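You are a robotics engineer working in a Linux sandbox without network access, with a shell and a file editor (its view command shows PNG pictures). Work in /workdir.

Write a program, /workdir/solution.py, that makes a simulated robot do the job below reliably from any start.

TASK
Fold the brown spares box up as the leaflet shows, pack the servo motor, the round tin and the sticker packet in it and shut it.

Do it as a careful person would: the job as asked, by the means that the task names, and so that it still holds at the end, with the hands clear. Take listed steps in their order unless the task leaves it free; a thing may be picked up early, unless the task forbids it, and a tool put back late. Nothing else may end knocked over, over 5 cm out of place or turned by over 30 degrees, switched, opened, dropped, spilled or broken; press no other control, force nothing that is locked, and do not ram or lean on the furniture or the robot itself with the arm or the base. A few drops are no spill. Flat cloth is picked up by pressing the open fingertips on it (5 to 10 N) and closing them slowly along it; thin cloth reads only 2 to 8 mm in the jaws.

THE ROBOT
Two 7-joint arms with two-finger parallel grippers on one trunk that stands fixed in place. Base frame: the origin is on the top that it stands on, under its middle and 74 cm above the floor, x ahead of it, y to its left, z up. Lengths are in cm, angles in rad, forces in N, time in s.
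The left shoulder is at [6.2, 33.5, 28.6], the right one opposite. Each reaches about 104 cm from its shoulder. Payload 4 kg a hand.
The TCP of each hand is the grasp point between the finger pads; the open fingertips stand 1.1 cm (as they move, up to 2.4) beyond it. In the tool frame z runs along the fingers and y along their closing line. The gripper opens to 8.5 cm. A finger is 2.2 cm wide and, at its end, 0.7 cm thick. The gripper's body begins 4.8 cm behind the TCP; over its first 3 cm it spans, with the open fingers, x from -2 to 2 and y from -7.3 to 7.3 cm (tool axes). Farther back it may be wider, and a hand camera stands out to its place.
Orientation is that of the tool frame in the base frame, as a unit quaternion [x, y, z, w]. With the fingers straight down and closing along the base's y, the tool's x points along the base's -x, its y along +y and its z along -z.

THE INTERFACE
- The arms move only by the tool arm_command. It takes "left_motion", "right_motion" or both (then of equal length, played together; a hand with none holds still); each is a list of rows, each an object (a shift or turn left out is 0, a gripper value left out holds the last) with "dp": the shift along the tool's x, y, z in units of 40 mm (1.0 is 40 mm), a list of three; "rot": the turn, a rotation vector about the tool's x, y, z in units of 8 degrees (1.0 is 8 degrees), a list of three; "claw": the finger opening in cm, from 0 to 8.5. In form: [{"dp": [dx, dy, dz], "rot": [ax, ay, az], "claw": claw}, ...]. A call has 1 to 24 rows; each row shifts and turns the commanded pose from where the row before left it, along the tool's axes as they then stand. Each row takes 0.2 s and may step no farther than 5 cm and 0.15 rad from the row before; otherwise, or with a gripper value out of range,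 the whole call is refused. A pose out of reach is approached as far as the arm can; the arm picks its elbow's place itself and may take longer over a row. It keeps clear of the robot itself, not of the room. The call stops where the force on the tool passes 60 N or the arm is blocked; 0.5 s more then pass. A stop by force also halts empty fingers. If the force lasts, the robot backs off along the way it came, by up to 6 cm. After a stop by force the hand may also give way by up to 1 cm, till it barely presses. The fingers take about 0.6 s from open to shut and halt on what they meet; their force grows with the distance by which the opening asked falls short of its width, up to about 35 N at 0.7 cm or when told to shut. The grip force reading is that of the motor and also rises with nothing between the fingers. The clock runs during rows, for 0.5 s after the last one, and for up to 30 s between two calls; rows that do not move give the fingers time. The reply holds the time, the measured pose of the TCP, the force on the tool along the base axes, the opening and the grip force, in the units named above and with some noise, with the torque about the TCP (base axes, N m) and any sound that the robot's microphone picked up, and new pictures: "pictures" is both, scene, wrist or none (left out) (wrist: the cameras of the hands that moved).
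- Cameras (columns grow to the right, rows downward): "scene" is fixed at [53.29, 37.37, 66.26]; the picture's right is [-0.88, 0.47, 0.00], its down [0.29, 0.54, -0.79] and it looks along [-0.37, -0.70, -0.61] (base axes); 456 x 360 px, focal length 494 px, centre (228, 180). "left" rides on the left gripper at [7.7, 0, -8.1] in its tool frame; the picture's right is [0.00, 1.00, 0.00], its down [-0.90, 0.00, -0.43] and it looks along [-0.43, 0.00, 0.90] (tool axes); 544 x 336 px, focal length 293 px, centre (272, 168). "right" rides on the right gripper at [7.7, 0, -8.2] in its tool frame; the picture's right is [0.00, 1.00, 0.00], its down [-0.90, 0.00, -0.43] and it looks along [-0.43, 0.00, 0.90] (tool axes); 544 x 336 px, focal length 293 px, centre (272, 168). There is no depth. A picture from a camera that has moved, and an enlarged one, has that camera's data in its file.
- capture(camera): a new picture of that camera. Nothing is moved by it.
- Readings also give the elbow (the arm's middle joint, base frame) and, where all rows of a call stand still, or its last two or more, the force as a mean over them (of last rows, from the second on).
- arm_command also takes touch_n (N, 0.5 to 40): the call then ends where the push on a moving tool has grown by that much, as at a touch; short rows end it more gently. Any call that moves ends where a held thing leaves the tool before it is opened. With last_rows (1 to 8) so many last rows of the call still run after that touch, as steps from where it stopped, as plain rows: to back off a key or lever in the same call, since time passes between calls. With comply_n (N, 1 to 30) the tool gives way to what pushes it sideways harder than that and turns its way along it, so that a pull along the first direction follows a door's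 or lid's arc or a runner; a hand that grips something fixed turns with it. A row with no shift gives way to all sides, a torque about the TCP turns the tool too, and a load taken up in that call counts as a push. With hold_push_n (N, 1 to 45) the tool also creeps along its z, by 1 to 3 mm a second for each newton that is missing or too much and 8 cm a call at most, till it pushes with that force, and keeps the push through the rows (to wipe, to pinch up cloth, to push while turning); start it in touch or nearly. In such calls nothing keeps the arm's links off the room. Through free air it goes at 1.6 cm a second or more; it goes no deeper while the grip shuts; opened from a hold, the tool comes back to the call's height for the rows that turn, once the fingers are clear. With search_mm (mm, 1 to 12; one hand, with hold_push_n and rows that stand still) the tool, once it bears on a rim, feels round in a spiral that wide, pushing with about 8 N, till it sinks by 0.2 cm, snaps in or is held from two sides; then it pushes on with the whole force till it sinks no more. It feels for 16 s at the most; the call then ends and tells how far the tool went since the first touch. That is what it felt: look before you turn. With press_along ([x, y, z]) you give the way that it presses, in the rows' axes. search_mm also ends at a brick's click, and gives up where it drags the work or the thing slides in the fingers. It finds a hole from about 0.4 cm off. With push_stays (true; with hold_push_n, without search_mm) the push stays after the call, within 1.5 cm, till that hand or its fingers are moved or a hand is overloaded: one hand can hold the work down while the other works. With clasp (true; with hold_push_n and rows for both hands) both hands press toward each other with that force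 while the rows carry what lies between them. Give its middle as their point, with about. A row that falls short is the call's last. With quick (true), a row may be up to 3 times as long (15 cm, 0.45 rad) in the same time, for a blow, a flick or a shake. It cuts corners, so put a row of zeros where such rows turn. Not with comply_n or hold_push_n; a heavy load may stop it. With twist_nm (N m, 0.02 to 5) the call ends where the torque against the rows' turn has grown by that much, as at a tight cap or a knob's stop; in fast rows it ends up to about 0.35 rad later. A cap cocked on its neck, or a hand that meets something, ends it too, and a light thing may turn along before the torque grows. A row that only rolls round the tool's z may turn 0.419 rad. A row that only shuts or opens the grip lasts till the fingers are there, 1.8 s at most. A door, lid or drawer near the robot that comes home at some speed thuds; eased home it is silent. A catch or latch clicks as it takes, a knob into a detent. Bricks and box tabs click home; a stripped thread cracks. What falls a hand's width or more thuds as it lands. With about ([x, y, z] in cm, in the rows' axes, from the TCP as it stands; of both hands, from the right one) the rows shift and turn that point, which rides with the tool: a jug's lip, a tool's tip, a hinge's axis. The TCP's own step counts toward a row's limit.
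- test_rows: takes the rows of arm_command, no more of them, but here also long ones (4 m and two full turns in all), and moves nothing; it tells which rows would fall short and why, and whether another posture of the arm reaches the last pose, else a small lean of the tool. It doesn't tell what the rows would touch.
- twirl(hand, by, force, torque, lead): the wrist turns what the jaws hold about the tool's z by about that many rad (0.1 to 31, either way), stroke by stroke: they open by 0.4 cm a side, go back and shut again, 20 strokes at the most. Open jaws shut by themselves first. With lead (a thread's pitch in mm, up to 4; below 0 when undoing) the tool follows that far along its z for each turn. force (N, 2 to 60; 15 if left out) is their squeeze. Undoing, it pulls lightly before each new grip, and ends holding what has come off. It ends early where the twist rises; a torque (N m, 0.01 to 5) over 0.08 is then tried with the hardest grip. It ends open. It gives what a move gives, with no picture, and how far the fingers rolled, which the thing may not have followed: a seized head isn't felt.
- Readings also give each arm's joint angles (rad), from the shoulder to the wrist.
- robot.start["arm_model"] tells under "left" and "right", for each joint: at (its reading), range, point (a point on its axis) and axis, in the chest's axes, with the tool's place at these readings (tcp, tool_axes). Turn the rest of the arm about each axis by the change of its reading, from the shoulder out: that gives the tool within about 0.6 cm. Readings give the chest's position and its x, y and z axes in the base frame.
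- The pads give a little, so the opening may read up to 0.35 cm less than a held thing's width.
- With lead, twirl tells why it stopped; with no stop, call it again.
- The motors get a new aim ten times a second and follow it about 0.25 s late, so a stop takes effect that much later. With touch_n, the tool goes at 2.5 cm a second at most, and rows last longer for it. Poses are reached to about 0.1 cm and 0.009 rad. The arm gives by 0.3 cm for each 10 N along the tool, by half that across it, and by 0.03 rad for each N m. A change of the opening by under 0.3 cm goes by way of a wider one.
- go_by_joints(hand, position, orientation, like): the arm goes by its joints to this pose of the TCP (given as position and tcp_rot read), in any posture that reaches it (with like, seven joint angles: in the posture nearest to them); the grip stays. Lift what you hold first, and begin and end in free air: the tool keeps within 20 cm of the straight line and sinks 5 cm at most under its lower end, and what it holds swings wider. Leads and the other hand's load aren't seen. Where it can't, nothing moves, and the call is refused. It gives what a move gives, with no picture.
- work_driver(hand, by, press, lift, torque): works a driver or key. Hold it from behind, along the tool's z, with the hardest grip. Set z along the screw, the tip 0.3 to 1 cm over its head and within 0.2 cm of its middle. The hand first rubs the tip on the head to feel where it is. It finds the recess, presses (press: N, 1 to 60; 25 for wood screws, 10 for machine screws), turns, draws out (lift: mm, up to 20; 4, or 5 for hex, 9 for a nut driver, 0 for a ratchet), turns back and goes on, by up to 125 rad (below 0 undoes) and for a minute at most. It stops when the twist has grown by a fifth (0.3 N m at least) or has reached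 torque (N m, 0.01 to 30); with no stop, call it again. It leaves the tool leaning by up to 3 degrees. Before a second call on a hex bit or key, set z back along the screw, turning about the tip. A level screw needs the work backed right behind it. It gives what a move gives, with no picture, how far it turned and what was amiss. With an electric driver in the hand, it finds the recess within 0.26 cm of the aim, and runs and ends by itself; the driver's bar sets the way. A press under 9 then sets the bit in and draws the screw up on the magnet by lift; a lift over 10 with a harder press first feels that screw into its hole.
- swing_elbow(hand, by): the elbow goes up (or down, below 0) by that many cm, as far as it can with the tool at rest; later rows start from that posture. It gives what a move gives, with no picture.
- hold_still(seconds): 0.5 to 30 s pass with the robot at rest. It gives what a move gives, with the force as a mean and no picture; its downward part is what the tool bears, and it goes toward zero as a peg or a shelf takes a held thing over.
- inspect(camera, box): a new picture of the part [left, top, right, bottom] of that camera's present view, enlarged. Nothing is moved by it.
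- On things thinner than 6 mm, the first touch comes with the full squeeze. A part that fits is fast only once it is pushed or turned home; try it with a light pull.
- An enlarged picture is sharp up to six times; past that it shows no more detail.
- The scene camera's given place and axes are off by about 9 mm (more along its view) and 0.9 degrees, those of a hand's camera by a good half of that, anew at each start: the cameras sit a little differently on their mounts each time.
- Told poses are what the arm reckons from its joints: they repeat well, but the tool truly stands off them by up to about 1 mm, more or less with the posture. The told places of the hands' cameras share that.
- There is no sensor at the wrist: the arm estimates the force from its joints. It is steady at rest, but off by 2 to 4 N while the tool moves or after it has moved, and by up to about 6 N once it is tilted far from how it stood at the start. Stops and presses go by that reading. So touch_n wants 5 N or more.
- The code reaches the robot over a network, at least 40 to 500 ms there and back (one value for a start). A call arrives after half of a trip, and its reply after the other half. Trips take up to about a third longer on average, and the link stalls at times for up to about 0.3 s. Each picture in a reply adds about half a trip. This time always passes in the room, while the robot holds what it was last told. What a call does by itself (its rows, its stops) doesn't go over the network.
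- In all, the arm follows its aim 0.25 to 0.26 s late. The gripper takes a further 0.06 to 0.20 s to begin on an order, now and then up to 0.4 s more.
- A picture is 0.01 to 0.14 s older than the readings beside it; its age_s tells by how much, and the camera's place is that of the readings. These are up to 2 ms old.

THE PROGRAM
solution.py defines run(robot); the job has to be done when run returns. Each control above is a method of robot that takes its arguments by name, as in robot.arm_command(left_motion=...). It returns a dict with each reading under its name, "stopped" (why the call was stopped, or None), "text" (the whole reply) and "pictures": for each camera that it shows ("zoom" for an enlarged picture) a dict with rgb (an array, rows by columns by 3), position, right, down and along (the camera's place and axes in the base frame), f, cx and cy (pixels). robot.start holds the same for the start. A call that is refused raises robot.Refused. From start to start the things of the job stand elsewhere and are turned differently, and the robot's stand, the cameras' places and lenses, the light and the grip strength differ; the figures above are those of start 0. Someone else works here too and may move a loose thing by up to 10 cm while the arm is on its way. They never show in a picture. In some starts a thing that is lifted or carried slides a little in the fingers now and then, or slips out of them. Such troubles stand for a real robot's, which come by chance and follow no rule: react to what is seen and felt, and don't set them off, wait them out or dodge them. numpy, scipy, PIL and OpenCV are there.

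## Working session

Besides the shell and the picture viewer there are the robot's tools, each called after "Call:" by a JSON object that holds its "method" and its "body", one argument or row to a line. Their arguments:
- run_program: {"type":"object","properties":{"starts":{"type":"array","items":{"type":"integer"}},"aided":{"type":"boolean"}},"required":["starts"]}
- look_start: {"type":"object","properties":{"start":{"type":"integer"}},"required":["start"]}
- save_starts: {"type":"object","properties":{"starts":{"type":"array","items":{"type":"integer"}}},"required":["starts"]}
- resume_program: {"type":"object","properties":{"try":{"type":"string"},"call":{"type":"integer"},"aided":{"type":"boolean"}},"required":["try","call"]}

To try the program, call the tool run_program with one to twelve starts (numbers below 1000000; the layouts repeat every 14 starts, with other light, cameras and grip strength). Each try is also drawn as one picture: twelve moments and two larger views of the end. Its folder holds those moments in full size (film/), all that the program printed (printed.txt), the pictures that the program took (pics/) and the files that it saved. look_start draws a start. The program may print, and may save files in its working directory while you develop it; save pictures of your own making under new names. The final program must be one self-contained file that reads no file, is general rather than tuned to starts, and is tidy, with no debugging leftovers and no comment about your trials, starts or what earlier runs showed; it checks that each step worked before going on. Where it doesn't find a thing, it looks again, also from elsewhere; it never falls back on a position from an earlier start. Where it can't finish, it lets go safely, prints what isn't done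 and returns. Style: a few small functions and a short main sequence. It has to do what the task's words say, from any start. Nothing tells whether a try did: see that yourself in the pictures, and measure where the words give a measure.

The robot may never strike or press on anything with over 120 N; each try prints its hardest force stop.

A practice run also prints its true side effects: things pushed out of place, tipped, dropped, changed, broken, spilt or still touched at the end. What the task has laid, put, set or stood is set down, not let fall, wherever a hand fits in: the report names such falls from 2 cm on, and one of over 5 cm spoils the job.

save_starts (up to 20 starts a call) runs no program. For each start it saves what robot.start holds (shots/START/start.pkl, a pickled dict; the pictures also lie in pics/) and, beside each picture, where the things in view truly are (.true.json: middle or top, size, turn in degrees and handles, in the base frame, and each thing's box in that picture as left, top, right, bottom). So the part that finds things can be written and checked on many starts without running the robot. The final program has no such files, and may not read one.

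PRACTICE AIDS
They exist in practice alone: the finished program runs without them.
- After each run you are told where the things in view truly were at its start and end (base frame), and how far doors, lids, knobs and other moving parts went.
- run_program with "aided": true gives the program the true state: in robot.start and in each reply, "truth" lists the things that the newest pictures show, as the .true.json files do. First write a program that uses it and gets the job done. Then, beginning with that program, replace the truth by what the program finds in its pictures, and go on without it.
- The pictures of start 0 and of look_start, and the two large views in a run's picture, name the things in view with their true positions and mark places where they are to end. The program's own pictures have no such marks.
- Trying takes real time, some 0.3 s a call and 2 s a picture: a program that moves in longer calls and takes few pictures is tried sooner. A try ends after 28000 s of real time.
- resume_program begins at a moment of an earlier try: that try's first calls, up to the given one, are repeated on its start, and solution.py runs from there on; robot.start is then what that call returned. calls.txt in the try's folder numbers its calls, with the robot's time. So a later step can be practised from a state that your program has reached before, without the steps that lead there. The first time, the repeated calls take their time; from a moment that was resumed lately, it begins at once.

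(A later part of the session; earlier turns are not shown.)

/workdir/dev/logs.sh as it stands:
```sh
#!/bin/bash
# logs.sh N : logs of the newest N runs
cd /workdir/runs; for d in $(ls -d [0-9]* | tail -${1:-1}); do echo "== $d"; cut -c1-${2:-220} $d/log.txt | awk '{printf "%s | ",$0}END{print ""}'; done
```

Call:
{"method": "run_program", "body": {
  "starts": [78,92,106,49,51,53,54]
}}

```text
start 78: the program ran to its end; ended at 927 s after 409 calls; force stops 0; side effects: none; picture: runs/066_start78/film.png
truly, at the start (base frame, cm): brown spares box middle [19.9, 16.3, 0.1], turned 140.0 degrees; servo motor middle [20.5, 42.2, 1.0], turned 19.0 degrees; brown spares box inside top [19.8, 16.2, 0.2], turned 140.0 degrees; round tin middle [42.2, 27.6, 1.0], turned 11.0 degrees; sticker packet middle [34.4, 35.1, 0.9], turned 19.0 degrees; leaflet middle [34.3, -7.0, 13.8], turned -139.0 degrees; brown spares box left side middle [28.1, 9.4, 0.1], turned to -0.0 degrees (shut 90.0, open 0.0); brown spares box left front ear middle [34.6, 17.1, 0.1], turned to -0.0 degrees (shut 90.0, open 0.0); brown spares box left back ear middle [21.6, 1.7, 0.1], turned to 0.0 degrees (shut 90.0, open 0.0); brown spares box left lid wing middle [14.3, -5.5, 0.1], turned to 0.0 degrees (shut 90.0, open 0.0); brown spares box front wall middle [26.4, 24.0, 0.1], turned to -0.0 degrees (shut 90.0, open 0.0); brown spares box back wall middle [13.4, 8.6, 0.1], turned to -0.0 degrees (shut 90.0, open 0.0); brown spares box wall top middle [28.3, 26.2, 0.1], turned to -0.0 degrees (shut 90.0, open 0.0); brown spares box inner wall middle [30.1, 28.4, 0.1], turned to -0.0 degrees (shut 90.0, open 0.0); brown spares box lid middle [7.1, 1.1, 0.1], turned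 to 0.0 degrees (shut 90.0, open 0.0); brown spares box right side middle [11.7, 23.2, 0.1], turned to -0.0 degrees (shut 90.0, open 0.0)
truly, at the end (base frame, cm): brown spares box middle [39.2, 29.0, 0.1], turned 121.0 degrees; servo motor middle [20.5, 42.2, 1.0], turned 19.0 degrees; brown spares box inside top [39.1, 28.9, 0.2], turned 121.0 degrees; round tin middle [23.0, 49.5, 1.0], turned 55.0 degrees; sticker packet middle [54.6, 13.4, 0.9], turned -22.0 degrees; leaflet middle [34.3, -7.0, 13.8], turned -139.0 degrees; brown spares box right side middle [35.0, 36.0, 2.8], turned to 88.0 degrees (shut 90.0, open 0.0); brown spares box left side middle [43.4, 21.9, 2.8], turned to 87.4 degrees (shut 90.0, open 0.0); brown spares box left back ear middle [35.9, 20.8, 2.9], turned to 94.3 degrees (shut 90.0, open 0.0); brown spares box right back ear middle [30.4, 30.0, 2.8], turned to 92.5 degrees (shut 90.0, open 0.0); brown spares box right front ear middle [42.7, 37.1, 2.8], turned to 91.8 degrees (shut 90.0, open 0.0); brown spares box left front ear middle [47.9, 28.0, 2.9], turned to 94.4 degrees (shut 90.0, open 0.0); brown spares box left lid wing middle [26.8, 10.2, 0.1], turned to 0.2 degrees (shut 90.0, open 0.0); brown spares box back wall middle [30.5, 23.8, 0.1], turned to 0.0 degrees (shut 90.0, open 0.0); brown spares box right lid wing middle [16.8, 27.1, 0.1], turned to 0.1 degrees (shut 90.0, open 0.0); brown spares box front wall middle [47.9, 34.1, 0.1], turned to -0.0 degrees (shut 90.0, open 0.0)
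truly, parts that move: brown spares box left side turns from 90 (shut) to 0 (open) degrees: -0 at the start, -0 to 145.6 on the way, 87.4 at the end; brown spares box left front ear turns from 90 (shut) to 0 (open) degrees: -0 at the start, -18.2 to 161.2 on the way, 94.4 at the end; brown spares box left back ear turns from 90 (shut) to 0 (open) degrees: 0 at the start, -18.1 to 161.4 on the way, 94.3 at the end; brown spares box left lid wing turns from 90 (shut) to 0 (open) degrees: 0 at the start, 0 to 0.2 on the way, 0.2 at the end; brown spares box front wall turns from 90 (shut) to 0 (open) degrees: -0 at the start, -0.5 to 0.2 on the way, -0 at the end; brown spares box back wall turns from 90 (shut) to 0 (open) degrees: -0 at the start, -0 to 0.2 on the way, 0 at the end; brown spares box wall top turns from 90 (shut) to 0 (open) degrees: -0 at the start, -0 to -0 on the way, -0 at the end; brown spares box inner wall turns from 90 (shut) to 0 (open) degrees: -0 at the start, -0 to -0 on the way, -0 at the end
Not done: folding the tray, folding the lid, packing, shutting the box (the box would not slide to where both hands reach it).

start 92: the program ran to its end; ended at 318 s after 131 calls; force stops 0; side effects: none; picture: runs/066_start92/film.png
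truly, at the start (base frame, cm): brown spares box middle [19.9, 16.3, 0.1], turned 140.0 degrees; brown spares box inside top [19.8, 16.2, 0.2], turned 140.0 degrees; round tin middle [42.2, 27.6, 1.0], turned 11.0 degrees; sticker packet middle [34.4, 35.1, 0.9], turned 19.0 degrees; leaflet middle [34.3, -7.0, 13.8], turned -139.0 degrees; brown spares box left side middle [28.1, 9.4, 0.1], turned to -0.0 degrees (shut 90.0, open 0.0); brown spares box left front ear middle [34.6, 17.1, 0.1], turned to -0.0 degrees (shut 90.0, open 0.0); brown spares box left back ear middle [21.6, 1.7, 0.1], turned to 0.0 degrees (shut 90.0, open 0.0); brown spares box front wall middle [26.4, 24.0, 0.1], turned to -0.0 degrees (shut 90.0, open 0.0); brown spares box wall top middle [28.3, 26.2, 0.1], turned to -0.0 degrees (shut 90.0, open 0.0); brown spares box back wall middle [13.4, 8.6, 0.1], turned to -0.0 degrees (shut 90.0, open 0.0); brown spares box inner wall middle [30.1, 28.4, 0.1], turned to -0.0 degrees (shut 90.0, open 0.0); brown spares box left lid wing middle [14.3, -5.5, 0.1], turned to 0.0 degrees (shut 90.0, open 0.0); brown spares box lid middle [7.1, 1.1, 0.1], turned to 0.0 degrees (shut 90.0, open 0.0); brown spares box right side middle [11.7, 23.2, 0.1], turned to -0.0 degrees (shut 90.0, open 0.0); brown spares box right front ear middle [18.2, 31.0, 0.1], turned to -0.0 degrees (shut 90.0, open 0.0)
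truly, at the end (base frame, cm): brown spares box middle [39.0, 31.9, 0.1], turned 126.0 degrees; servo motor middle [20.5, 42.2, 1.0], turned 19.0 degrees; brown spares box inside top [38.9, 31.8, 0.2], turned 126.0 degrees; round tin middle [23.6, 49.5, 1.0], turned 54.0 degrees; sticker packet middle [54.3, 14.1, 0.9], turned -21.0 degrees; brown spares box left side middle [43.8, 25.2, 2.8], turned to 86.5 degrees (shut 90.0, open 0.0); brown spares box left back ear middle [35.6, 19.3, 2.7], turned to -0.4 degrees (shut 90.0, open 0.0); leaflet middle [34.3, -7.0, 13.8], turned -139.0 degrees; brown spares box right back ear middle [24.6, 34.8, 0.1], turned to 0.4 degrees (shut 90.0, open 0.0); brown spares box right side middle [32.7, 40.6, 0.1], turned to 0.4 degrees (shut 90.0, open 0.0); brown spares box left front ear middle [52.0, 31.1, 2.7], turned to -0.3 degrees (shut 90.0, open 0.0); brown spares box right front ear middle [41.0, 46.5, 0.1], turned to -0.0 degrees (shut 90.0, open 0.0); brown spares box right lid wing middle [16.8, 28.1, 0.1], turned to 0.1 degrees (shut 90.0, open 0.0); brown spares box left lid wing middle [28.2, 12.1, 0.1], turned to 0.1 degrees (shut 90.0, open 0.0); brown spares box back wall middle [30.7, 26.0, 0.1], turned to 0.0 degrees (shut 90.0, open 0.0); door lever middle [87.2, 20.4, 28.1], turned to -0.0 degrees (shut 0.0, open 40.0)
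truly, parts that move: brown spares box left side turns from 90 (shut) to 0 (open) degrees: -0 at the start, -0 to 144.8 on the way, 86.5 at the end; brown spares box left front ear turns from 90 (shut) to 0 (open) degrees: -0 at the start, -14.4 to -0 on the way, -0.3 at the end; brown spares box left back ear turns from 90 (shut) to 0 (open) degrees: 0 at the start, -14.4 to 0 on the way, -0.4 at the end; brown spares box front wall turns from 90 (shut) to 0 (open) degrees: -0 at the start, -0.5 to -0 on the way, -0.5 at the end; brown spares box wall top turns from 90 (shut) to 0 (open) degrees: -0 at the start, -0 to -0 on the way, 0 at the end; brown spares box back wall turns from 90 (shut) to 0 (open) degrees: -0 at the start, -0 to -0 on the way, 0 at the end; brown spares box inner wall turns from 90 (shut) to 0 (open) degrees: -0 at the start, -0 to -0 on the way, 0 at the end; brown spares box left lid wing turns from 90 (shut) to 0 (open) degrees: 0 at the start, 0 to 0.1 on the way, 0.1 at the end
Not done: folding the tray, folding the lid, packing, shutting the box (a move of the right arm was refused: it found no way there; nothing moved).

start 106: the program ran to its end; ended at 1288 s after 555 calls; force stops 0; side effects: none; picture: runs/066_start106/film.png
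truly, at the start (base frame, cm): brown spares box middle [19.9, 16.3, 0.1], turned 140.0 degrees; servo motor middle [20.5, 42.2, 1.0], turned 19.0 degrees; brown spares box inside top [19.8, 16.2, 0.2], turned 140.0 degrees; round tin middle [42.2, 27.6, 1.0], turned 11.0 degrees; sticker packet middle [34.4, 35.1, 0.9], turned 19.0 degrees; leaflet middle [34.3, -7.0, 13.8], turned -139.0 degrees; brown spares box left side middle [28.1, 9.4, 0.1], turned to -0.0 degrees (shut 90.0, open 0.0); brown spares box left front ear middle [34.6, 17.1, 0.1], turned to -0.0 degrees (shut 90.0, open 0.0); brown spares box left back ear middle [21.6, 1.7, 0.1], turned to 0.0 degrees (shut 90.0, open 0.0); brown spares box front wall middle [26.4, 24.0, 0.1], turned to -0.0 degrees (shut 90.0, open 0.0); brown spares box wall top middle [28.3, 26.2, 0.1], turned to -0.0 degrees (shut 90.0, open 0.0); brown spares box inner wall middle [30.1, 28.4, 0.1], turned to -0.0 degrees (shut 90.0, open 0.0); brown spares box back wall middle [13.4, 8.6, 0.1], turned to -0.0 degrees (shut 90.0, open 0.0); brown spares box left lid wing middle [14.3, -5.5, 0.1], turned to 0.0 degrees (shut 90.0, open 0.0); brown spares box lid middle [7.1, 1.1, 0.1], turned to 0.0 degrees (shut 90.0, open 0.0); brown spares box right side middle [11.7, 23.2, 0.1], turned to -0.0 degrees (shut 90.0, open 0.0)
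truly, at the end (base frame, cm): brown spares box middle [47.6, 21.8, 0.1], turned 87.0 degrees; servo motor middle [20.5, 42.2, 1.0], turned 19.0 degrees; brown spares box inside top [47.5, 21.8, 0.2], turned 87.0 degrees; round tin middle [56.9, 12.7, 1.0], turned -19.0 degrees; sticker packet middle [22.2, 49.6, 0.9], turned 46.0 degrees; leaflet middle [34.2, -7.0, 13.8], turned -139.0 degrees; brown spares box right lid wing middle [29.3, 32.5, 6.0], turned to 0.8 degrees (shut 90.0, open 0.0); brown spares box lid flap middle [21.0, 23.0, 10.3], turned to -7.4 degrees (shut 90.0, open 0.0); brown spares box left lid wing middle [28.4, 12.9, 6.0], turned to 0.2 degrees (shut 90.0, open 0.0); brown spares box lid middle [29.2, 22.7, 5.8], turned to 8.0 degrees (shut 90.0, open 0.0); brown spares box left back ear middle [40.3, 16.9, 2.7], turned to 93.4 degrees (shut 90.0, open 0.0); brown spares box left side middle [47.2, 13.7, 2.8], turned to 90.5 degrees (shut 90.0, open 0.0); brown spares box right back ear middle [40.7, 27.4, 2.8], turned to 91.6 degrees (shut 90.0, open 0.0); brown spares box back wall middle [37.7, 22.3, 1.1], turned to 22.9 degrees (shut 90.0, open 0.0); brown spares box wall top middle [54.8, 21.4, 5.4], turned to 90.8 degrees (shut 90.0, open 0.0); brown spares box right side middle [48.0, 29.9, 2.8], turned to 89.3 degrees (shut 90.0, open 0.0)
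truly, parts that move: brown spares box left side turns from 90 (shut) to 0 (open) degrees: -0 at the start, -0 to 146.9 on the way, 90.5 at the end; brown spares box left front ear turns from 90 (shut) to 0 (open) degrees: -0 at the start, -21.9 to 157.2 on the way, 89.6 at the end; brown spares box left back ear turns from 90 (shut) to 0 (open) degrees: 0 at the start, -21.9 to 161.5 on the way, 93.4 at the end; brown spares box front wall turns from 90 (shut) to 0 (open) degrees: -0 at the start, -0.5 to 90.5 on the way, 89.5 at the end; brown spares box wall top turns from 90 (shut) to 0 (open) degrees: -0 at the start, -0 to 91.4 on the way, 90.8 at the end; brown spares box inner wall turns from 90 (shut) to 0 (open) degrees: -0 at the start, -0 to 125.4 on the way, 88.4 at the end; brown spares box back wall turns from 90 (shut) to 0 (open) degrees: -0 at the start, -3.1 to 63.8 on the way, 22.9 at the end; brown spares box left lid wing turns from 90 (shut) to 0 (open) degrees: 0 at the start, 0 to 0.2 on the way, 0.2 at the end
Not done: folding the lid, packing, shutting the box (the right arm was stopped (right hand): the arm was blocked; the commanded pose is now the measured one).

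start 49: the program ran to its end; ended at 1227 s after 424 calls; force stops 0; side effects: none; picture: runs/066_start49/film.png
truly, at the start (base frame, cm): brown spares box middle [29.0, -25.7, 0.1], turned 117.0 degrees; servo motor middle [38.6, -50.0, 1.0], turned -85.0 degrees; brown spares box inside top [28.9, -25.7, 0.2], turned 117.0 degrees; round tin middle [26.2, -48.5, 1.0], turned 65.0 degrees; sticker packet middle [10.1, -51.3, 0.9], turned 37.0 degrees; brown spares box left side middle [33.9, -35.2, 0.1], turned to -0.0 degrees (shut 90.0, open 0.0); brown spares box left front ear middle [43.0, -30.6, 0.1], turned to -0.0 degrees (shut 90.0, open 0.0); brown spares box inner wall middle [43.1, -18.4, 0.1], turned to -0.0 degrees (shut 90.0, open 0.0); brown spares box left back ear middle [25.0, -39.8, 0.1], turned to 0.0 degrees (shut 90.0, open 0.0); brown spares box wall top middle [40.6, -19.7, 0.1], turned to -0.0 degrees (shut 90.0, open 0.0); brown spares box right front ear middle [33.2, -11.5, 0.1], turned to -0.0 degrees (shut 90.0, open 0.0); brown spares box front wall middle [38.0, -21.0, 0.1], turned to -0.0 degrees (shut 90.0, open 0.0); brown spares box left lid wing middle [15.5, -43.6, 0.1], turned to 0.0 degrees (shut 90.0, open 0.0); brown spares box back wall middle [20.0, -30.3, 0.1], turned to -0.0 degrees (shut 90.0, open 0.0)
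truly, at the end (base frame, cm): brown spares box left lid wing middle [36.3, -24.3, 3.3], turned to 95.3 degrees (shut 90.0, open 0.0); brown spares box left side middle [36.5, -24.8, 2.8], turned to 89.3 degrees (shut 90.0, open 0.0); brown spares box right lid wing middle [36.0, -9.1, 3.3], turned to 93.3 degrees (shut 90.0, open 0.0); brown spares box right side middle [36.2, -8.6, 2.8], turned to 90.0 degrees (shut 90.0, open 0.0); brown spares box lid middle [35.8, -16.7, 5.4], turned to 92.3 degrees (shut 90.0, open 0.0); brown spares box back wall middle [28.8, -16.8, 2.8], turned to 87.8 degrees (shut 90.0, open 0.0); brown spares box wall top middle [43.6, -16.6, 5.4], turned to 89.7 degrees (shut 90.0, open 0.0); red t-shirt middle [22.5, 19.8, 2.6], its own corners (two of the hem, then the upper outer ends) [[28.0, 22.1, 0.6], [25.4, 17.4, 0.2], [21.6, 23.1, 0.1], [22.6, 5.2, 0.7]], the middle of its top edge [18.5, 16.0, 0.2], 20% lying open; brown spares box inner wall middle [43.3, -16.6, 2.8], turned to 89.5 degrees (shut 90.0, open 0.0); brown spares box front wall middle [43.8, -16.6, 2.8], turned to 89.5 degrees (shut 90.0, open 0.0)
truly, parts that move: brown spares box left side turns from 90 (shut) to 0 (open) degrees: -0 at the start, -0 to 147.4 on the way, 89.3 at the end; brown spares box left front ear turns from 90 (shut) to 0 (open) degrees: -0 at the start, -23.4 to 156.5 on the way, 89.6 at the end; brown spares box inner wall turns from 90 (shut) to 0 (open) degrees: -0 at the start, -0.1 to 126.6 on the way, 89.5 at the end; brown spares box left back ear turns from 90 (shut) to 0 (open) degrees: 0 at the start, -23.4 to 158.2 on the way, 89.5 at the end; brown spares box wall top turns from 90 (shut) to 0 (open) degrees: -0 at the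 start, -0.1 to 91 on the way, 89.7 at the end; brown spares box right front ear turns from 90 (shut) to 0 (open) degrees: -0 at the start, -19.8 to 162.3 on the way, 89.6 at the end; brown spares box front wall turns from 90 (shut) to 0 (open) degrees: -0 at the start, -0.1 to 90.5 on the way, 89.5 at the end; brown spares box left lid wing turns from 90 (shut) to 0 (open) degrees: 0 at the start, 0 to 160.6 on the way, 95.3 at the end
The box is folded, packed and shut.

start 51: the program ran to its end; ended at 1080 s after 395 calls; force stops 0; side effects: none; picture: runs/066_start51/film.png
truly, at the start (base frame, cm): brown spares box middle [25.9, -15.9, 0.1], turned 106.0 degrees; servo motor middle [33.8, -39.2, 1.0], turned 120.0 degrees; brown spares box inside top [25.8, -15.9, 0.2], turned 106.0 degrees; round tin middle [24.7, -37.4, 1.0], turned 89.0 degrees; sticker packet middle [15.6, -37.3, 0.9], turned 70.0 degrees; brown spares box inner wall middle [41.1, -11.5, 0.1], turned to -0.0 degrees (shut 90.0, open 0.0); brown spares box wall top middle [38.4, -12.2, 0.1], turned to -0.0 degrees (shut 90.0, open 0.0); brown spares box front wall middle [35.6, -13.0, 0.1], turned to -0.0 degrees (shut 90.0, open 0.0); brown spares box right front ear middle [32.7, -2.7, 0.1], turned to -0.0 degrees (shut 90.0, open 0.0); brown spares box left front ear middle [38.6, -23.3, 0.1], turned to -0.0 degrees (shut 90.0, open 0.0); brown spares box left side middle [28.9, -26.2, 0.1], turned to -0.0 degrees (shut 90.0, open 0.0); brown spares box left back ear middle [19.2, -29.0, 0.1], turned to 0.0 degrees (shut 90.0, open 0.0); brown spares box right side middle [22.9, -5.5, 0.1], turned to -0.0 degrees (shut 90.0, open 0.0)
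truly, at the end (base frame, cm): brown spares box left lid wing middle [36.2, -24.0, 3.4], turned to 96.6 degrees (shut 90.0, open 0.0); brown spares box right lid wing middle [36.1, -8.8, 3.4], turned to 91.3 degrees (shut 90.0, open 0.0); brown spares box left side middle [36.4, -24.6, 2.8], turned to 89.3 degrees (shut 90.0, open 0.0); brown spares box right side middle [36.3, -8.4, 2.8], turned to 89.8 degrees (shut 90.0, open 0.0); brown spares box lid middle [35.8, -16.5, 5.4], turned to 92.1 degrees (shut 90.0, open 0.0); brown spares box back wall middle [28.8, -16.6, 2.8], turned to 87.7 degrees (shut 90.0, open 0.0); brown spares box wall top middle [43.6, -16.4, 5.4], turned to 91.3 degrees (shut 90.0, open 0.0); brown spares box lid flap middle [43.0, -16.4, 3.2], turned to 87.7 degrees (shut 90.0, open 0.0); brown spares box inner wall middle [43.3, -16.4, 2.8], turned to 87.9 degrees (shut 90.0, open 0.0); brown spares box front wall middle [43.8, -16.4, 2.8], turned to 89.5 degrees (shut 90.0, open 0.0); red t-shirt middle [22.5, 29.8, 2.6], its own corners (two of the hem, then the upper outer ends) [[28.0, 32.1, 0.6], [25.4, 27.4, 0.2], [21.6, 33.1, 0.1], [22.6, 15.2, 0.7]], the middle of its top edge [18.5, 26.0, 0.2], 20% lying open
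truly, parts that move: brown spares box inner wall turns from 90 (shut) to 0 (open) degrees: -0 at the start, -0 to 126.6 on the way, 87.9 at the end; brown spares box wall top turns from 90 (shut) to 0 (open) degrees: -0 at the start, -0.1 to 92.3 on the way, 91.3 at the end; brown spares box front wall turns from 90 (shut) to 0 (open) degrees: -0 at the start, -0.1 to 90.5 on the way, 89.5 at the end; brown spares box right front ear turns from 90 (shut) to 0 (open) degrees: -0 at the start, -18.3 to 160.4 on the way, 89.6 at the end; brown spares box left front ear turns from 90 (shut) to 0 (open) degrees: -0 at the start, -23.4 to 159.3 on the way, 89.6 at the end; brown spares box left side turns from 90 (shut) to 0 (open) degrees: -0 at the start, -0 to 147.4 on the way, 89.3 at the end; brown spares box left back ear turns from 90 (shut) to 0 (open) degrees: 0 at the start, -23.4 to 158.9 on the way, 89.5 at the end; brown spares box right side turns from 90 (shut) to 0 (open) degrees: -0 at the start, -0 to 145.6 on the way, 89.8 at the end
The box is folded, packed and shut.

start 53: the program ran to its end; ended at 846 s after 296 calls; force stops 0; side effects: none; picture: runs/066_start53/film.png
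truly, at the start (base frame, cm): brown spares box middle [28.2, -26.9, 0.1], turned 107.0 degrees; servo motor middle [38.0, -48.4, 1.0], turned 120.0 degrees; brown spares box inside top [28.1, -26.9, 0.2], turned 107.0 degrees; round tin middle [27.6, -47.3, 1.0], turned -157.0 degrees; sticker packet middle [19.8, -48.0, 0.9], turned -157.0 degrees; brown spares box right front ear middle [34.7, -13.6, 0.1], turned to -0.0 degrees (shut 90.0, open 0.0); brown spares box inner wall middle [43.4, -22.2, 0.1], turned to -0.0 degrees (shut 90.0, open 0.0); brown spares box wall top middle [40.6, -23.0, 0.1], turned to -0.0 degrees (shut 90.0, open 0.0); brown spares box front wall middle [37.9, -23.9, 0.1], turned to -0.0 degrees (shut 90.0, open 0.0); brown spares box right side middle [25.0, -16.6, 0.1], turned to -0.0 degrees (shut 90.0, open 0.0); brown spares box left front ear middle [41.1, -34.1, 0.1], turned to -0.0 degrees (shut 90.0, open 0.0); brown spares box left side middle [31.4, -37.2, 0.1], turned to -0.0 degrees (shut 90.0, open 0.0); brown spares box left back ear middle [21.8, -40.1, 0.1], turned to 0.0 degrees (shut 90.0, open 0.0); brown spares box right back ear middle [15.4, -19.6, 0.1], turned to 0.0 degrees (shut 90.0, open 0.0); brown spares box back wall middle [18.5, -29.9, 0.1], turned to -0.0 degrees (shut 90.0, open 0.0); red t-shirt middle [22.5, 19.8, 2.6], its own corners (two of the hem, then the upper outer ends) [[28.0, 22.1, 0.6], [25.4, 17.4, 0.2], [21.6, 23.1, 0.1], [22.6, 5.2, 0.7]], the middle of its top edge [18.5, 16.0, 0.2], 20% lying open
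truly, at the end (base frame, cm): brown spares box middle [34.7, -15.5, 0.1], turned 90.0 degrees; servo motor middle [38.0, -48.4, 1.0], turned 120.0 degrees; brown spares box inside top [34.6, -15.5, 0.2], turned 90.0 degrees; round tin middle [27.6, -47.3, 1.0], turned -157.0 degrees; sticker packet middle [19.8, -48.0, 0.9], turned -157.0 degrees; brown spares box right side middle [34.8, -7.2, 2.8], turned to 86.3 degrees (shut 90.0, open 0.0); brown spares box left side middle [34.7, -23.7, 2.8], turned to 87.0 degrees (shut 90.0, open 0.0); brown spares box right back ear middle [27.7, -10.0, 2.9], turned to 93.3 degrees (shut 90.0, open 0.0); brown spares box left back ear middle [27.6, -20.8, 2.9], turned to 93.5 degrees (shut 90.0, open 0.0); brown spares box right front ear middle [41.8, -10.2, 2.9], turned to 94.5 degrees (shut 90.0, open 0.0); brown spares box left front ear middle [41.9, -20.9, 2.9], turned to 90.2 degrees (shut 90.0, open 0.0); red t-shirt middle [22.5, 19.8, 2.6], its own corners (two of the hem, then the upper outer ends) [[28.0, 22.1, 0.6], [25.4, 17.4, 0.2], [21.6, 23.1, 0.1], [22.6, 5.2, 0.7]], the middle of its top edge [18.5, 16.0, 0.2], 20% lying open; brown spares box inner wall middle [46.2, -15.6, 4.8], turned to 32.0 degrees (shut 90.0, open 0.0); brown spares box right lid wing middle [14.6, -5.5, 0.1], turned to 0.1 degrees (shut 90.0, open 0.0); brown spares box back wall middle [24.6, -15.4, 0.1], turned to -0.0 degrees (shut 90.0, open 0.0); brown spares box left lid wing middle [14.4, -25.1, 0.1], turned to 0.1 degrees (shut 90.0, open 0.0)
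truly, parts that move: brown spares box right front ear turns from 90 (shut) to 0 (open) degrees: -0 at the start, -17.7 to 160.3 on the way, 94.5 at the end; brown spares box inner wall turns from 90 (shut) to 0 (open) degrees: -0 at the start, -0 to 79.7 on the way, 32 at the end; brown spares box wall top turns from 90 (shut) to 0 (open) degrees: -0 at the start, -0 to 105.5 on the way, 62.8 at the end; brown spares box front wall turns from 90 (shut) to 0 (open) degrees: -0 at the start, -2.3 to 89.1 on the way, 19.8 at the end; brown spares box right side turns from 90 (shut) to 0 (open) degrees: -0 at the start, -0 to 145.4 on the way, 86.3 at the end; brown spares box left front ear turns from 90 (shut) to 0 (open) degrees: -0 at the start, -20.2 to 159.2 on the way, 90.2 at the end; brown spares box left side turns from 90 (shut) to 0 (open) degrees: -0 at the start, -0 to 146.3 on the way, 87 at the end; brown spares box left back ear turns from 90 (shut) to 0 (open) degrees: 0 at the start, -20.1 to 160.5 on the way, 93.5 at the end
Not done: folding the tray, folding the lid, packing, shutting the box (the inner wall did not roll over the ears).

start 54: the program ran to its end; ended at 1201 s after 394 calls; force stops 0; side effects: none; picture: runs/066_start54/film.png
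truly, at the start (base frame, cm): brown spares box middle [29.9, -25.9, 0.1], turned 60.0 degrees; servo motor middle [37.1, -48.5, 1.0], turned 53.0 degrees; brown spares box inside top [29.8, -25.8, 0.2], turned 60.0 degrees; round tin middle [18.7, -43.1, 1.0], turned 145.0 degrees; sticker packet middle [20.6, -51.9, 0.9], turned -57.0 degrees; brown spares box right front ear middle [44.0, -21.7, 0.1], turned to -0.0 degrees (shut 90.0, open 0.0); brown spares box right side middle [35.3, -16.6, 0.1], turned to -0.0 degrees (shut 90.0, open 0.0); brown spares box wall top middle [41.1, -32.5, 0.1], turned to -0.0 degrees (shut 90.0, open 0.0); brown spares box front wall middle [38.6, -31.0, 0.1], turned to -0.0 degrees (shut 90.0, open 0.0); brown spares box inner wall middle [43.6, -33.9, 0.1], turned to -0.0 degrees (shut 90.0, open 0.0); brown spares box right back ear middle [26.6, -11.6, 0.1], turned to 0.0 degrees (shut 90.0, open 0.0); brown spares box left front ear middle [33.2, -40.3, 0.1], turned to -0.0 degrees (shut 90.0, open 0.0); brown spares box back wall middle [21.1, -20.8, 0.1], turned to -0.0 degrees (shut 90.0, open 0.0); brown spares box left side middle [24.4, -35.2, 0.1], turned to -0.0 degrees (shut 90.0, open 0.0); brown spares box right lid wing middle [17.3, -7.2, 0.1], turned to 0.0 degrees (shut 90.0, open 0.0)
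truly, at the end (base frame, cm): brown spares box middle [36.5, -16.5, 0.1], turned 91.0 degrees; brown spares box left lid wing middle [36.4, -24.1, 3.4], turned to 94.6 degrees (shut 90.0, open 0.0); brown spares box right lid wing middle [36.3, -8.9, 3.4], turned to 93.2 degrees (shut 90.0, open 0.0); brown spares box left side middle [36.6, -24.6, 2.8], turned to 89.2 degrees (shut 90.0, open 0.0); brown spares box right side middle [36.4, -8.4, 2.8], turned to 89.9 degrees (shut 90.0, open 0.0); brown spares box lid middle [36.0, -16.5, 5.5], turned to 91.7 degrees (shut 90.0, open 0.0); brown spares box back wall middle [29.0, -16.6, 2.8], turned to 87.7 degrees (shut 90.0, open 0.0); brown spares box wall top middle [43.8, -16.4, 5.4], turned to 87.9 degrees (shut 90.0, open 0.0); brown spares box lid flap middle [43.2, -16.4, 3.3], turned to 88.1 degrees (shut 90.0, open 0.0); red t-shirt middle [22.5, 19.8, 2.6], its own corners (two of the hem, then the upper outer ends) [[28.0, 22.1, 0.6], [25.4, 17.4, 0.2], [21.6, 23.1, 0.1], [22.6, 5.2, 0.7]], the middle of its top edge [18.5, 16.0, 0.2], 20% lying open; brown spares box inner wall middle [43.5, -16.4, 2.8], turned to 91.3 degrees (shut 90.0, open 0.0); brown spares box front wall middle [44.0, -16.4, 2.8], turned to 89.5 degrees (shut 90.0, open 0.0)
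truly, parts that move: brown spares box right front ear turns from 90 (shut) to 0 (open) degrees: -0 at the start, -19.3 to 156.8 on the way, 89.6 at the end; brown spares box right side turns from 90 (shut) to 0 (open) degrees: -0 at the start, -0 to 146 on the way, 89.9 at the end; brown spares box wall top turns from 90 (shut) to 0 (open) degrees: -0 at the start, -0 to 89.4 on the way, 87.9 at the end; brown spares box front wall turns from 90 (shut) to 0 (open) degrees: -0 at the start, -0 to 90.5 on the way, 89.5 at the end; brown spares box inner wall turns from 90 (shut) to 0 (open) degrees: -0 at the start, -0 to 125.4 on the way, 91.3 at the end; brown spares box right back ear turns from 90 (shut) to 0 (open) degrees: 0 at the start, -19.2 to 160.6 on the way, 89.5 at the end; brown spares box left front ear turns from 90 (shut) to 0 (open) degrees: -0 at the start, -18.4 to 158.7 on the way, 89.6 at the end; brown spares box back wall turns from 90 (shut) to 0 (open) degrees: -0 at the start, -2.9 to 90.5 on the way, 87.7 at the end
The box is folded, packed and shut.
```

```bash
cd /workdir; dev/logs.sh 7 200 | head -c 14000
```

```text
== 066_start106
[24] cal [ 20.1 -16.2 -50.3] [ 0.1  0.1 -0.1  0.1  0.1 -0.1] [-0.4 -0.2 -0.3  0.3 -0.3  0. ] | room [ 61.3 -16.2 -44.8] [  34.    7. -132.] ser[ 20.7 -41.6] rou[ 42.1 -27.6] sti[ 34.3 -35. ] | [ 39.  -31.  -40.3] [ 39.  -27.5 -28.3] [ 38.  -26.  -26.3] [ 40.  -26.  -22.3] [ 37.5 -31.  -34.3] [ 39.5 -29.  -24.3] [ 37.5 -24.  -18.3] [ 33.5 -22.  -14.3] [ 38.5 -23.5   3.7] | [25] sticker p [ 34.3 -35.1] 160 d0.1 | [28] sticker p [ 34.4 -35.2] 160 d0.1 | [36] sticker p [ 22.3 -49.7] 135 d0.1 | [40] [ 20.1 -16.3 -50.4] q0.89 | [41] round tin [ 42.1 -27.9] 0 d0.2 | [44] round tin [ 42.2 -27.8] 0 d0.2 | [52] round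 tin [ 54.5 -13.6] 0 d0.2 | [56] [ 20.1 -16.3 -50.4] q0.89 | drag | [68] [ 30.7 -26.  -48.5] q1.00 | drag | [79] [ 39.  -31.6 -41.5] q1.00 | [89] cal [ 39.  -31.7 -41.4] [ 0.1  0.2  0.1  0.1  0.  -0. ] [-0.5 -0.1 -0.3  0.5 -0.3  0.1] | [109] [ 38.9 -31.7 -41.5] q0.94 S+=88 | drag | [122] [ 39.  -28.7 -33.7] q0.94 | drag | [133] [ 38.9 -28.  -31.5] q0.94 | [153] [ 39.2 -28.1 -31.9] q0.88 S-=86 | drag | [166] [ 38.1 -26.6 -28.2] q0.88 | [183] [ 38.1 -26.5 -28.1] q0.90 S+=78 BE+=93 | drag | [196] [ 39.9 -26.3 -22.9] q0.90 | [213] [ 40.  -26.4 -23.3] q0.91 S-=79 BE-=92 | [230] [ 40.  -26.5 -23.4] q0.96 FE+=95 | [247] [ 40.  -26.6 -23.4] q1.00 FE-=95 | drag | [260] [ 38.4 -30.5 -30.7] q0.99 | drag | [270] [ 37.9 -31.  -32.6] q1.00 | [285] [ 37.9 -31.  -32.7] q1.00 S+=89 S-=89 | drag | [298] [ 39.4 -29.8 -27.9] q1.00 | drag | [309] [ 39.4 -29.5 -26.7] q1.00 | [329] [ 39.5 -29.6 -26.2] q0.99 FW=37 IW=50 | drag | [342] [ 37.6 -25.  -19.4] q0.98 | [361] heard: click, click | [370] [ 38.  -25.5 -19.8] q1.00 FW=91 | drag | [383] [ 33.9 -22.8 -15.2] q0.98 | [400] [ 36.1 -22.9 -15.2] q0.82 BW=62 | [400] [ 36.1 -22.9 -15.2] q0.81 BW=62 | [402] stopped (right hand): the arm was blocked (forearm on something outside); the commanded pose is now  | [402] LETGO the right arm was stopped (right hand): the arm was blocked (forearm on something outside); the commanded pose is now the measured one | [404] stopped in row 3 (right hand): the arm was blocked; the commanded pose is now the measured one | [412] [ 38.6 -22.9  -4.6] q0.17 BW=66 W+=-6 W-=-27 FL=66 | [412] [ 47.2 -23.4  -1.7] q0.90 BW=27 W+=-2 W-=-1 FL=-2 | drag | [423] [ 34.5 -21.8 -11.7] q0.91 | [440] [ 36.7 -21.7 -11.6] q0.87 BW=63 | [442] stopped (right hand): the arm was blocked; the commanded pose is now the measured one | [442]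 LETGO the right arm was stopped (right hand): the arm was blocked; the commanded pose is now the measured one | [444] stopped in row 2 (right hand): the arm was blocked (forearm on something outside); the commanded pos | [452] [ 40.8 -22.    0.9] q0.21 BW=51 W+=0 W-=-13 FL=80 | [452] [ 46.6 -21.9   1.9] q0.86 BW=28 W+=0 W-=0 FL=-1 | drag | [462] [ 34.7 -21.9 -11.2] q0.91 | drag | [472] [ 34.6 -21.9 -11.5] q0.92 | [489] [ 36.7 -21.7 -11.8] q0.91 BW=64 | [491] stopped (right hand): the arm was blocked (forearm on something outside); the commanded pose is now  | [491] LETGO the right arm was stopped (right hand): the arm was blocked (forearm on something outside); the commanded pose is now the measured one | [493] stopped in row 3 (right hand): the arm was blocked (forearm on something outside); the commanded pos | [501] [ 38.9 -21.6  -3.1] q0.18 BW=66 W+=-8 W-=-26 FL=66 | [501] [ 47.5 -21.7   1.6] q0.86 BW=28 W+=0 W-=-1 FL=-3 | drag | [512] [ 34.6 -21.8 -11.3] q0.90 | drag | [522] [ 34.4 -21.9 -11.9] q0.91 | [539] [ 36.4 -21.7 -12. ] q0.89 BW=64 | [541] stopped (right hand): the arm was blocked; the commanded pose is now the measured one | [541] LETGO the right arm was stopped (right hand): the arm was blocked; the commanded pose is now the measured one | [543] stopped in row 3 (right hand): the arm was blocked; the commanded pose is now the measured one | [551] [ 38.9 -21.9  -3.3] q0.18 BW=66 W+=-1 W-=-24 FL=67 | [551] [ 47.8 -22.    2.3] q0.86 BW=28 W+=0 W-=0 FL=-2 | [551] LETGO the right arm was stopped (right hand): the arm was blocked; the commanded pose is now the measured one | Not done: folding the lid, packing, shutting the box (the right arm was stopped (right hand): the arm was blocked; the commanded pose is now the measured one). | 
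== 066_start49
[24] cal [ 29.1 -25.6  27.6] [-0.2 -0.5 -0.4 -0.   0.1 -0.1] [-0.2  0.1  0.8  0.2 -0.1 -0.3] | room [ 45.1 -25.6   0.6] None ser[ 38.  -49.4] rou[ 26.5 -48.4] sti[ 10.3 -51.6] | [ 34.8 -16.3   0. ] [ 35.9 -16.3   0. ] | drag | [35] [ 35.2 -17.4  15.7] q0.86 | drag | [46] [ 35.4 -15.6   6. ] q1.00 | drag | [57] [ 34.9 -16.2   1.2] q1.00 | [75] cal [ 34.8 -16.2   1.3] [-0.4 -0.6 -0.3 -0.1  0.3 -0.1] [-0.3  0.2  0.8  0.3  0.  -0.5] | [95] [ 34.8 -16.2   1.4] q0.94 S+=89 | [115] [ 34.9 -16.2   1.2] q0.88 S-=89 | [132] [ 34.9 -16.2   1.3] q0.91 S+=81 BE+=94 | [149] [ 35.  -16.3   1.1] q0.93 S-=81 BE-=91 | [166] [ 35.  -16.4   1. ] q0.96 FE+=97 | [183] [ 35.  -16.5   1.1] q1.00 FE-=95 | [198] [ 35.  -16.4   1.1] q1.00 S+=91 S-=91 | [218] [ 35.1 -16.8   1.3] q0.99 FW=36 IW=53 | [237] heard: click, click | [246] [ 35.5 -17.    1.1] q0.99 FW=91 | [258] LETGO the lid did not stay in the near hand | [268] [ 35.6 -17.    1.7] q1.00 BW=0 W+=0 W-=-1 FL=0 | [285] [ 37.1 -17.    2.4] q0.97 BW=71 | [293] [ 37.  -17.    2.4] q0.76 W+=103 | [293] [ 37.  -17.    2.4] q0.76 W+=102 | [293] [ 37.  -17.    2.5] q0.76 W+=103 | [293] [ 37.  -17.    2.4] q0.75 W+=100 | [306] [ 37.3 -16.8   2. ] q0.84 W-=97 | [325] [ 37.2 -16.9   2.3] q0.91 BW=30 W+=93 W-=94 FL=63 | drag | [337] [ 36.  -16.4   0.7] q0.92 | [338] servo mot [63.5  6.4] 51 d6.9 | [341] servo mot [ 38.3 -50. ] 95 d0.3 | [344] servo mot [ 38.4 -50. ] 96 d0.3 | [352] servo mot [ 32.7 -19.8] 180 d0.2 | [353] round tin [ 15.9 -39.8] 0 d4.2 | [356] round tin [ 26.4 -48.4] 0 d0.1 | [359] round tin [ 26.4 -48.4] 0 d0.2 | [368] round tin [ 39.  -16.4] 0 d0.2 | [369] sticker p [0. 0.] 0 dinf | [372] sticker p [ 10.  -51.3] 38 d0.0 | [375] sticker p [ 10.2 -51.2] 38 d0.1 | [383] sticker p [ 26.5 -50.9] 49 d0.1 | [386] sticker p [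 26.5 -51.2] 48 d0.1 | [395] sticker p [ 32.4 -13.3] 180 d0.1 | [399] [ 36.  -16.6   1.2] q0.93 BW=30 | [412] lost | [424] [ 35.9 -16.6   1.8] q0.98 BW=90 LID=89 | The box is folded, packed and shut. | 
== 066_start51
[24] cal [ 26.  -15.8  16. ] [ 0.2  0.  -0.2 -0.   0.1  0.3] [ 0.7  0.  -1.3 -0.  -0.  -0.5] | room [ 44.8 -15.8  -0.5] None ser[ 34.1 -38.9] rou[ 24.8 -37.2] sti[ 15.6 -37.1] | [ 34.8 -16.3   0. ] [ 35.9 -16.3   0. ] | drag | [35] [ 33.6 -15.9   3.2] q1.00 | drag | [46] [ 34.6 -16.7  -1.7] q1.00 | [64] cal [ 34.6 -16.7  -1.7] [ 0.2  0.  -0.1 -0.   0.1  0.3] [ 0.8  0.  -1.3 -0.1 -0.1 -0.5] | [84] [ 34.7 -16.7  -1.8] q0.95 S+=88 | [104] [ 34.8 -16.8  -1.9] q0.89 S-=88 | [121] [ 34.8 -16.8  -1.8] q0.91 S+=79 BE+=92 | [138] [ 34.9 -16.9  -2. ] q0.93 S-=80 BE-=93 | [155] [ 34.9 -17.   -2.1] q0.96 FE+=97 | [172] [ 34.8 -17.1  -2.2] q1.00 FE-=96 | [187] [ 34.8 -17.   -2.7] q1.00 S+=89 S-=91 | [207] [ 34.8 -17.1  -2.4] q0.97 FW=38 IW=51 | [226] heard: click, click | [235] [ 35.3 -17.2  -3.4] q1.00 FW=91 | drag | [246] [ 34.9 -16.7  -1.3] q1.00 | [263] [ 36.4 -16.6  -1.4] q0.87 BW=70 | [271] [ 36.5 -16.9  -1.2] q0.84 W+=89 | [284] [ 36.9 -17.   -1.3] q0.88 W-=97 | [303] [ 37.  -16.9  -1.3] q0.88 BW=29 W+=92 W-=95 FL=63 | drag | [316] [ 36.  -16.4   0.9] q0.90 | [317] servo mot [6.5 5.4] 121 d6.9 | [320] servo mot [ 34.1 -39. ] 122 d0.6 | [323] servo mot [ 34.1 -39.1] 120 d0.4 | [331] servo mot [ 32.9 -19.2] 180 d0.2 | [332] round tin [ 24.8 -37.2] 0 d0.2 | [335] round tin [ 24.8 -37.5] 0 d0.2 | [343] round tin [ 38.5 -16.1] 0 d0.2 | [344] sticker p [ 15.5 -37.1] 68 d0.2 | [347] sticker p [ 15.6 -37.3] 70 d0.1 | [355] sticker p [ 32.4 -38.5] 79 d0.0 | [358] sticker p [ 32.4 -38.5] 79 d0.1 | [366] sticker p [ 32.6 -13.4] 0 d0.2 | [370] [ 36.  -16.6   0.5] q0.91 BW=29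 | [383] lost | [395] [ 36.  -16.5   0.4] q0.97 BW=91 LID=88 | The box is folded, packed and shut. | 
== 066_start53
[24] cal [ 28.2 -26.8  17. ] [-0.3  0.4  0.3  0.1  0.   0.1] [ 0.6 -0.1 -0.1  0.1 -0.  -0.2] | room [ 45.  -26.8  -0. ] None ser[ 38.2 -48.2] rou[ 27.5 -47.1] sti[ 19.7 -47.9] | [ 34.8 -16.3   0. ] [ 35.9 -16.3   0. ] | drag | [34] [ 33.9 -18.3   6.2] q0.95 | drag | [44] [ 34.8 -16.8   0. ] q1.00 | [62] cal [ 34.9 -16.8   0. ] [-0.4  0.4  0.2  0.1  0.1  0.1] [ 0.8 -0.1 -0.   0.1 -0.2 -0.3] | [82] [ 34.8 -16.9   0.2] q0.96 S+=88 | [102] [ 34.9 -16.9   0.2] q0.92 S-=87 | [119] [ 34.9 -16.9   0.3] q0.92 S+=80 BE+=92 | [136] [ 34.9 -16.9  -0.4] q0.94 S-=79 BE-=92 | [153] [ 34.9 -17.   -0.4] q0.97 FE+=97 | [170] [ 34.9 -17.   -0.4] q1.00 FE-=96 | [185] [ 34.9 -17.   -0.5] q1.00 S+=90 S-=89 | [205] [ 35.  -17.2  -0.1] q0.99 FW=40 IW=50 | [214] LETGO the inner wall did not roll over the ears | [224] [ 35.  -16.7  -0.1] q0.98 FW=56 | [250] F left [-6. 12. 42.] [ 42.4 -12.3   7.5] | [253] LETGO the front wall's tabs did not click home | [263] [ 35.4 -15.   -0.2] q0.95 FW=37 | drag | [273] [ 34.8 -16.2  -0.5] q0.96 | [282] LETGO the inner wall did not roll over the ears | [292] [ 34.7 -15.5  -0.6] q0.97 FW=22 | [292] LETGO the inner wall did not roll over the ears | Not done: folding the tray, folding the lid, packing, shutting the box (the inner wall did not roll over the ears). | 
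== 066_start54
[24] cal [ 29.9 -25.9 -30.6] [-0.   0.3  1.1  0.1 -0.4 -0.1] [ 0.3 -0.3 -0.4  0.   0.7  0.7] | room [ 44.9 -25.9  -0.1] None ser[ 37.2 -48.6] rou[ 18.6 -42.8] sti[ 20.2 -51.9] | [ 34.8 -16.3   0. ] [ 35.9 -16.3   0. ] | drag | [34] [ 33.5 -19.2 -12.6] q1.00 | drag | [45] [ 34.4 -17.4  -4.7] q1.00 | drag | [56] [ 34.7 -16.8  -2.1] q1.00 | [74] cal [ 34.6 -16.8  -2.2] [ 0.   0.4  1.1  0.2 -0.4  0. ] [ 0.3 -0.3 -0.4  0.   0.6  0.8] | [94] [ 34.6 -16.8  -2.2] q0.94 S+=89 | [114] [ 34.8 -16.7  -2.2] q0.90 S-=87 | [131] [ 34.8 -16.7  -2.1] q0.93 S+=79 BE+=94 | [148] [ 34.9 -16.8  -2.4] q0.94 S-=80 BE-=93 | [165] [ 34.9 -16.8  -2.4] q0.98 FE+=95 | [182] [ 34.8 -16.9  -2.4] q1.00 FE-=95 | [197] [ 34.8 -17.   -2.4] q1.00 S+=90 S-=89 | [217] [ 34.9 -17.1  -2. ] q0.99 FW=37 IW=52 | [231] heard: click, click | [241] [ 35.2 -17.4  -2.4] q1.00 FW=90 | drag | [252] [ 34.7 -16.6   0.1] q1.00 | [269] [ 36.1 -16.3  -0.6] q0.99 BW=72 | [277] [ 36.2 -16.7  -0.2] q0.86 W+=99 | [290] [ 35.9 -16.6   0.3] q0.87 W-=96 | [309] [ 36.1 -16.5  -0.1] q0.90 BW=31 W+=96 W-=92 FL=61 | [310] servo mot [60.7  6.5] 55 d6.5 | [313] servo mot [ 37.5 -48.8] 53 d0.2 | [316] servo mot [ 37.5 -48.8] 52 d0.4 | [324] servo mot [ 32.7 -20.1] 180 d0.2 | [325] round tin [ 18.6 -42.8] 0 d0.2 | [328] round tin [ 18.6 -43.4] 0 d0.2 | [336] round tin [ 27.4 -49.8] 0 d0.2 | [339] round tin [ 27.4 -49.8] 0 d0.2 | [348] round tin [ 38.8 -16.6] 0 d0.2 | [349] sticker p [0. 0.] 0 dinf | [352] sticker p [ 20.6 -51.9] 122 d0.1 | [355] sticker p [ 20.5 -52. ] 122 d0.1 | [364] sticker p [ 32.4 -13.4] 180 d0.1 | [370] [ 36.1 -16.4   0.5] q0.92 BW=30 | [394] [ 36.5 -16.5  -0.1] q0.99 BW=87 LID=91 | The box is folded, packed and shut. | 
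== 066_start78
[24] cal [ 20.  -16.3 -49.7] [ 0.3 -0.3 -0.6 -0.   0.3  0.2] [ 0.1 -0.3  0.3 -0.2  0.1 -0.3] | room [ 60.8 -16.3 -44.2] [  33.7    7.3 -130. ] ser[ 21.4 -41.8] rou[ 42.2 -27.2] sti[ 34.5 -34.9] | [ 39.  -31.  -37.7] [ 39.5 -27.5 -29.7] [ 38.  -26.5 -31.7] [ 40.  -26.5 -23.7] [ 39.  -29.5 -35.7] [ 39.5 -28.5 -23.7] [ 39.  -24.  -11.7] [ 37.  -22.5  -1.7] [ 38.5 -23.    2.3] | [25] sticker p [ 34.4 -35. ] 160 d0.1 | [28] sticker p [ 34.6 -35.2] 162 d0.3 | [36] sticker p [0. 0.] 0 dinf | [39] sticker p [0. 0.] 0 dinf | [42] sticker p [0. 0.] 0 dinf | [45] sticker p [0. 0.] 0 dinf | [48] sticker p [0. 0.] 0 dinf | [51] sticker p [ 54.7 -13.3] 23 d0.1 | [55] [ 20.  -16.3 -49.7] q0.90 | [56] round tin [ 42.1 -27.6] 0 d0.1 | [59] round tin [ 42.2 -27.6] 0 d0.2 | [67] round tin [ 23.  -49.6] 0 d0.2 | [71] [ 20.1 -16.3 -49.7] q0.90 | drag | [85] [ 30.7 -25.9 -45. ] q1.00 | drag | [97] [ 38.8 -31.5 -39.5] q1.00 | [107] cal [ 38.8 -31.6 -39.5] [ 0.2 -0.3 -0.5 -0.   0.2  0.1] [ 0.1 -0.3  0.3 -0.1  0.1 -0.3] | [127] [ 38.8 -31.7 -39.7] q0.95 S+=87 | drag | [140] [ 39.5 -28.9 -34.8] q0.96 | drag | [151] [ 39.4 -28.  -31.6] q0.96 | [171] [ 39.7 -28.  -32.3] q0.89 S-=87 | drag | [184] [ 38.1 -26.7 -31.5] q0.89 | [201] [ 38.1 -26.7 -31.4] q0.91 S+=80 BE+=94 | drag | [214] [ 39.9 -26.8 -25.9] q0.92 | [231] [ 40.  -27.  -26.3] q0.94 S-=79 BE-=91 | [248] [ 40.  -27.1 -26.4] q0.96 FE+=97 | [265] [ 40.1 -27.2 -26.5] q1.00 FE-=94 | drag | [278] [ 39.7 -28.4 -29.6] q1.00 | drag | [289] [ 39.6 -29.4 -32.2] q1.00 | drag | [300] [ 39.5 -29.4 -32.4] q1.00 | [315] [ 39.6 -29.3 -32.4] q1.00 S+=90 S-=89 | drag | [328] [ 39.4 -29.2 -31.7] q1.00 | drag | [339] [ 39.4 -29.2 -31.6] q1.00 | drag | [350] [ 39.4 -29.1 -31.2] q0.99 | drag | [361] [ 39.4 -29.  -30.9] q1.00 | drag | [372] [ 39.4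 -29.  -30.6] q0.99 | drag | [383] [ 39.4 -29.  -30.6] q1.00 | drag | [394] [ 39.4 -29.  -30.4] q1.00 | drag | [405] [ 39.4 -29.  -30.4] q1.00 | [405] LETGO the box would not slide to where both hands reach it | Not done: folding the tray, folding the lid, packing, shutting the box (the box would not slide to where both hands reach it). | 
== 066_start92
[24] cal [ 20.1 -16.5 -49.8] [ 0.6  0.4  1.3 -0.5  0.4  0.5] [-0.1 -0.3 -0.   0.  -0.4  0.1] | room [ 60.8 -16.5 -44.3] [  34.    7. -130.] ser[ 20.7 -41.8] rou[ 42.2 -27.6] sti[ 34.4 -35.1] | [ 38.5 -32.  -37.8] [ 38.5 -28.  -27.8] [ 37.5 -27.  -29.8] [ 40.  -27.  -23.8] [ 38.  -30.5 -33.8] [ 39.5 -29.  -23.8] [ 37.5 -24.  -17.8] [ 33.5 -22.  -13.8] [ 38.5 -23.    2.2] | [25] sticker p [ 34.6 -35.1] 160 d0.2 | [28] sticker p [ 34.6 -35.1] 162 d0.2 | [36] sticker p [ 54.3 -13.8] 22 d0.9 | [40] [ 20.1 -16.4 -49.7] q0.90 | [41] round tin [ 42.4 -27.8] 0 d0.1 | [44] round tin [ 39.4 -30.5] 0 d0.2 | [47] round tin [ 38. -32.] 0 d0.2 | [50] round tin [ 37.9 -32. ] 0 d0.2 | [58] round tin [ 23.6 -49.6] 0 d0.2 | [62] [ 20.1 -16.5 -49.8] q0.89 | drag | [75] [ 30.7 -26.8 -48.5] q1.00 | drag | [86] [ 37.7 -32.1 -40.6] q1.00 | [96] cal [ 37.8 -32.2 -40.6] [ 0.5  0.5  1.3 -0.4  0.4  0.6] [-0.2 -0.4  0.1 -0
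```

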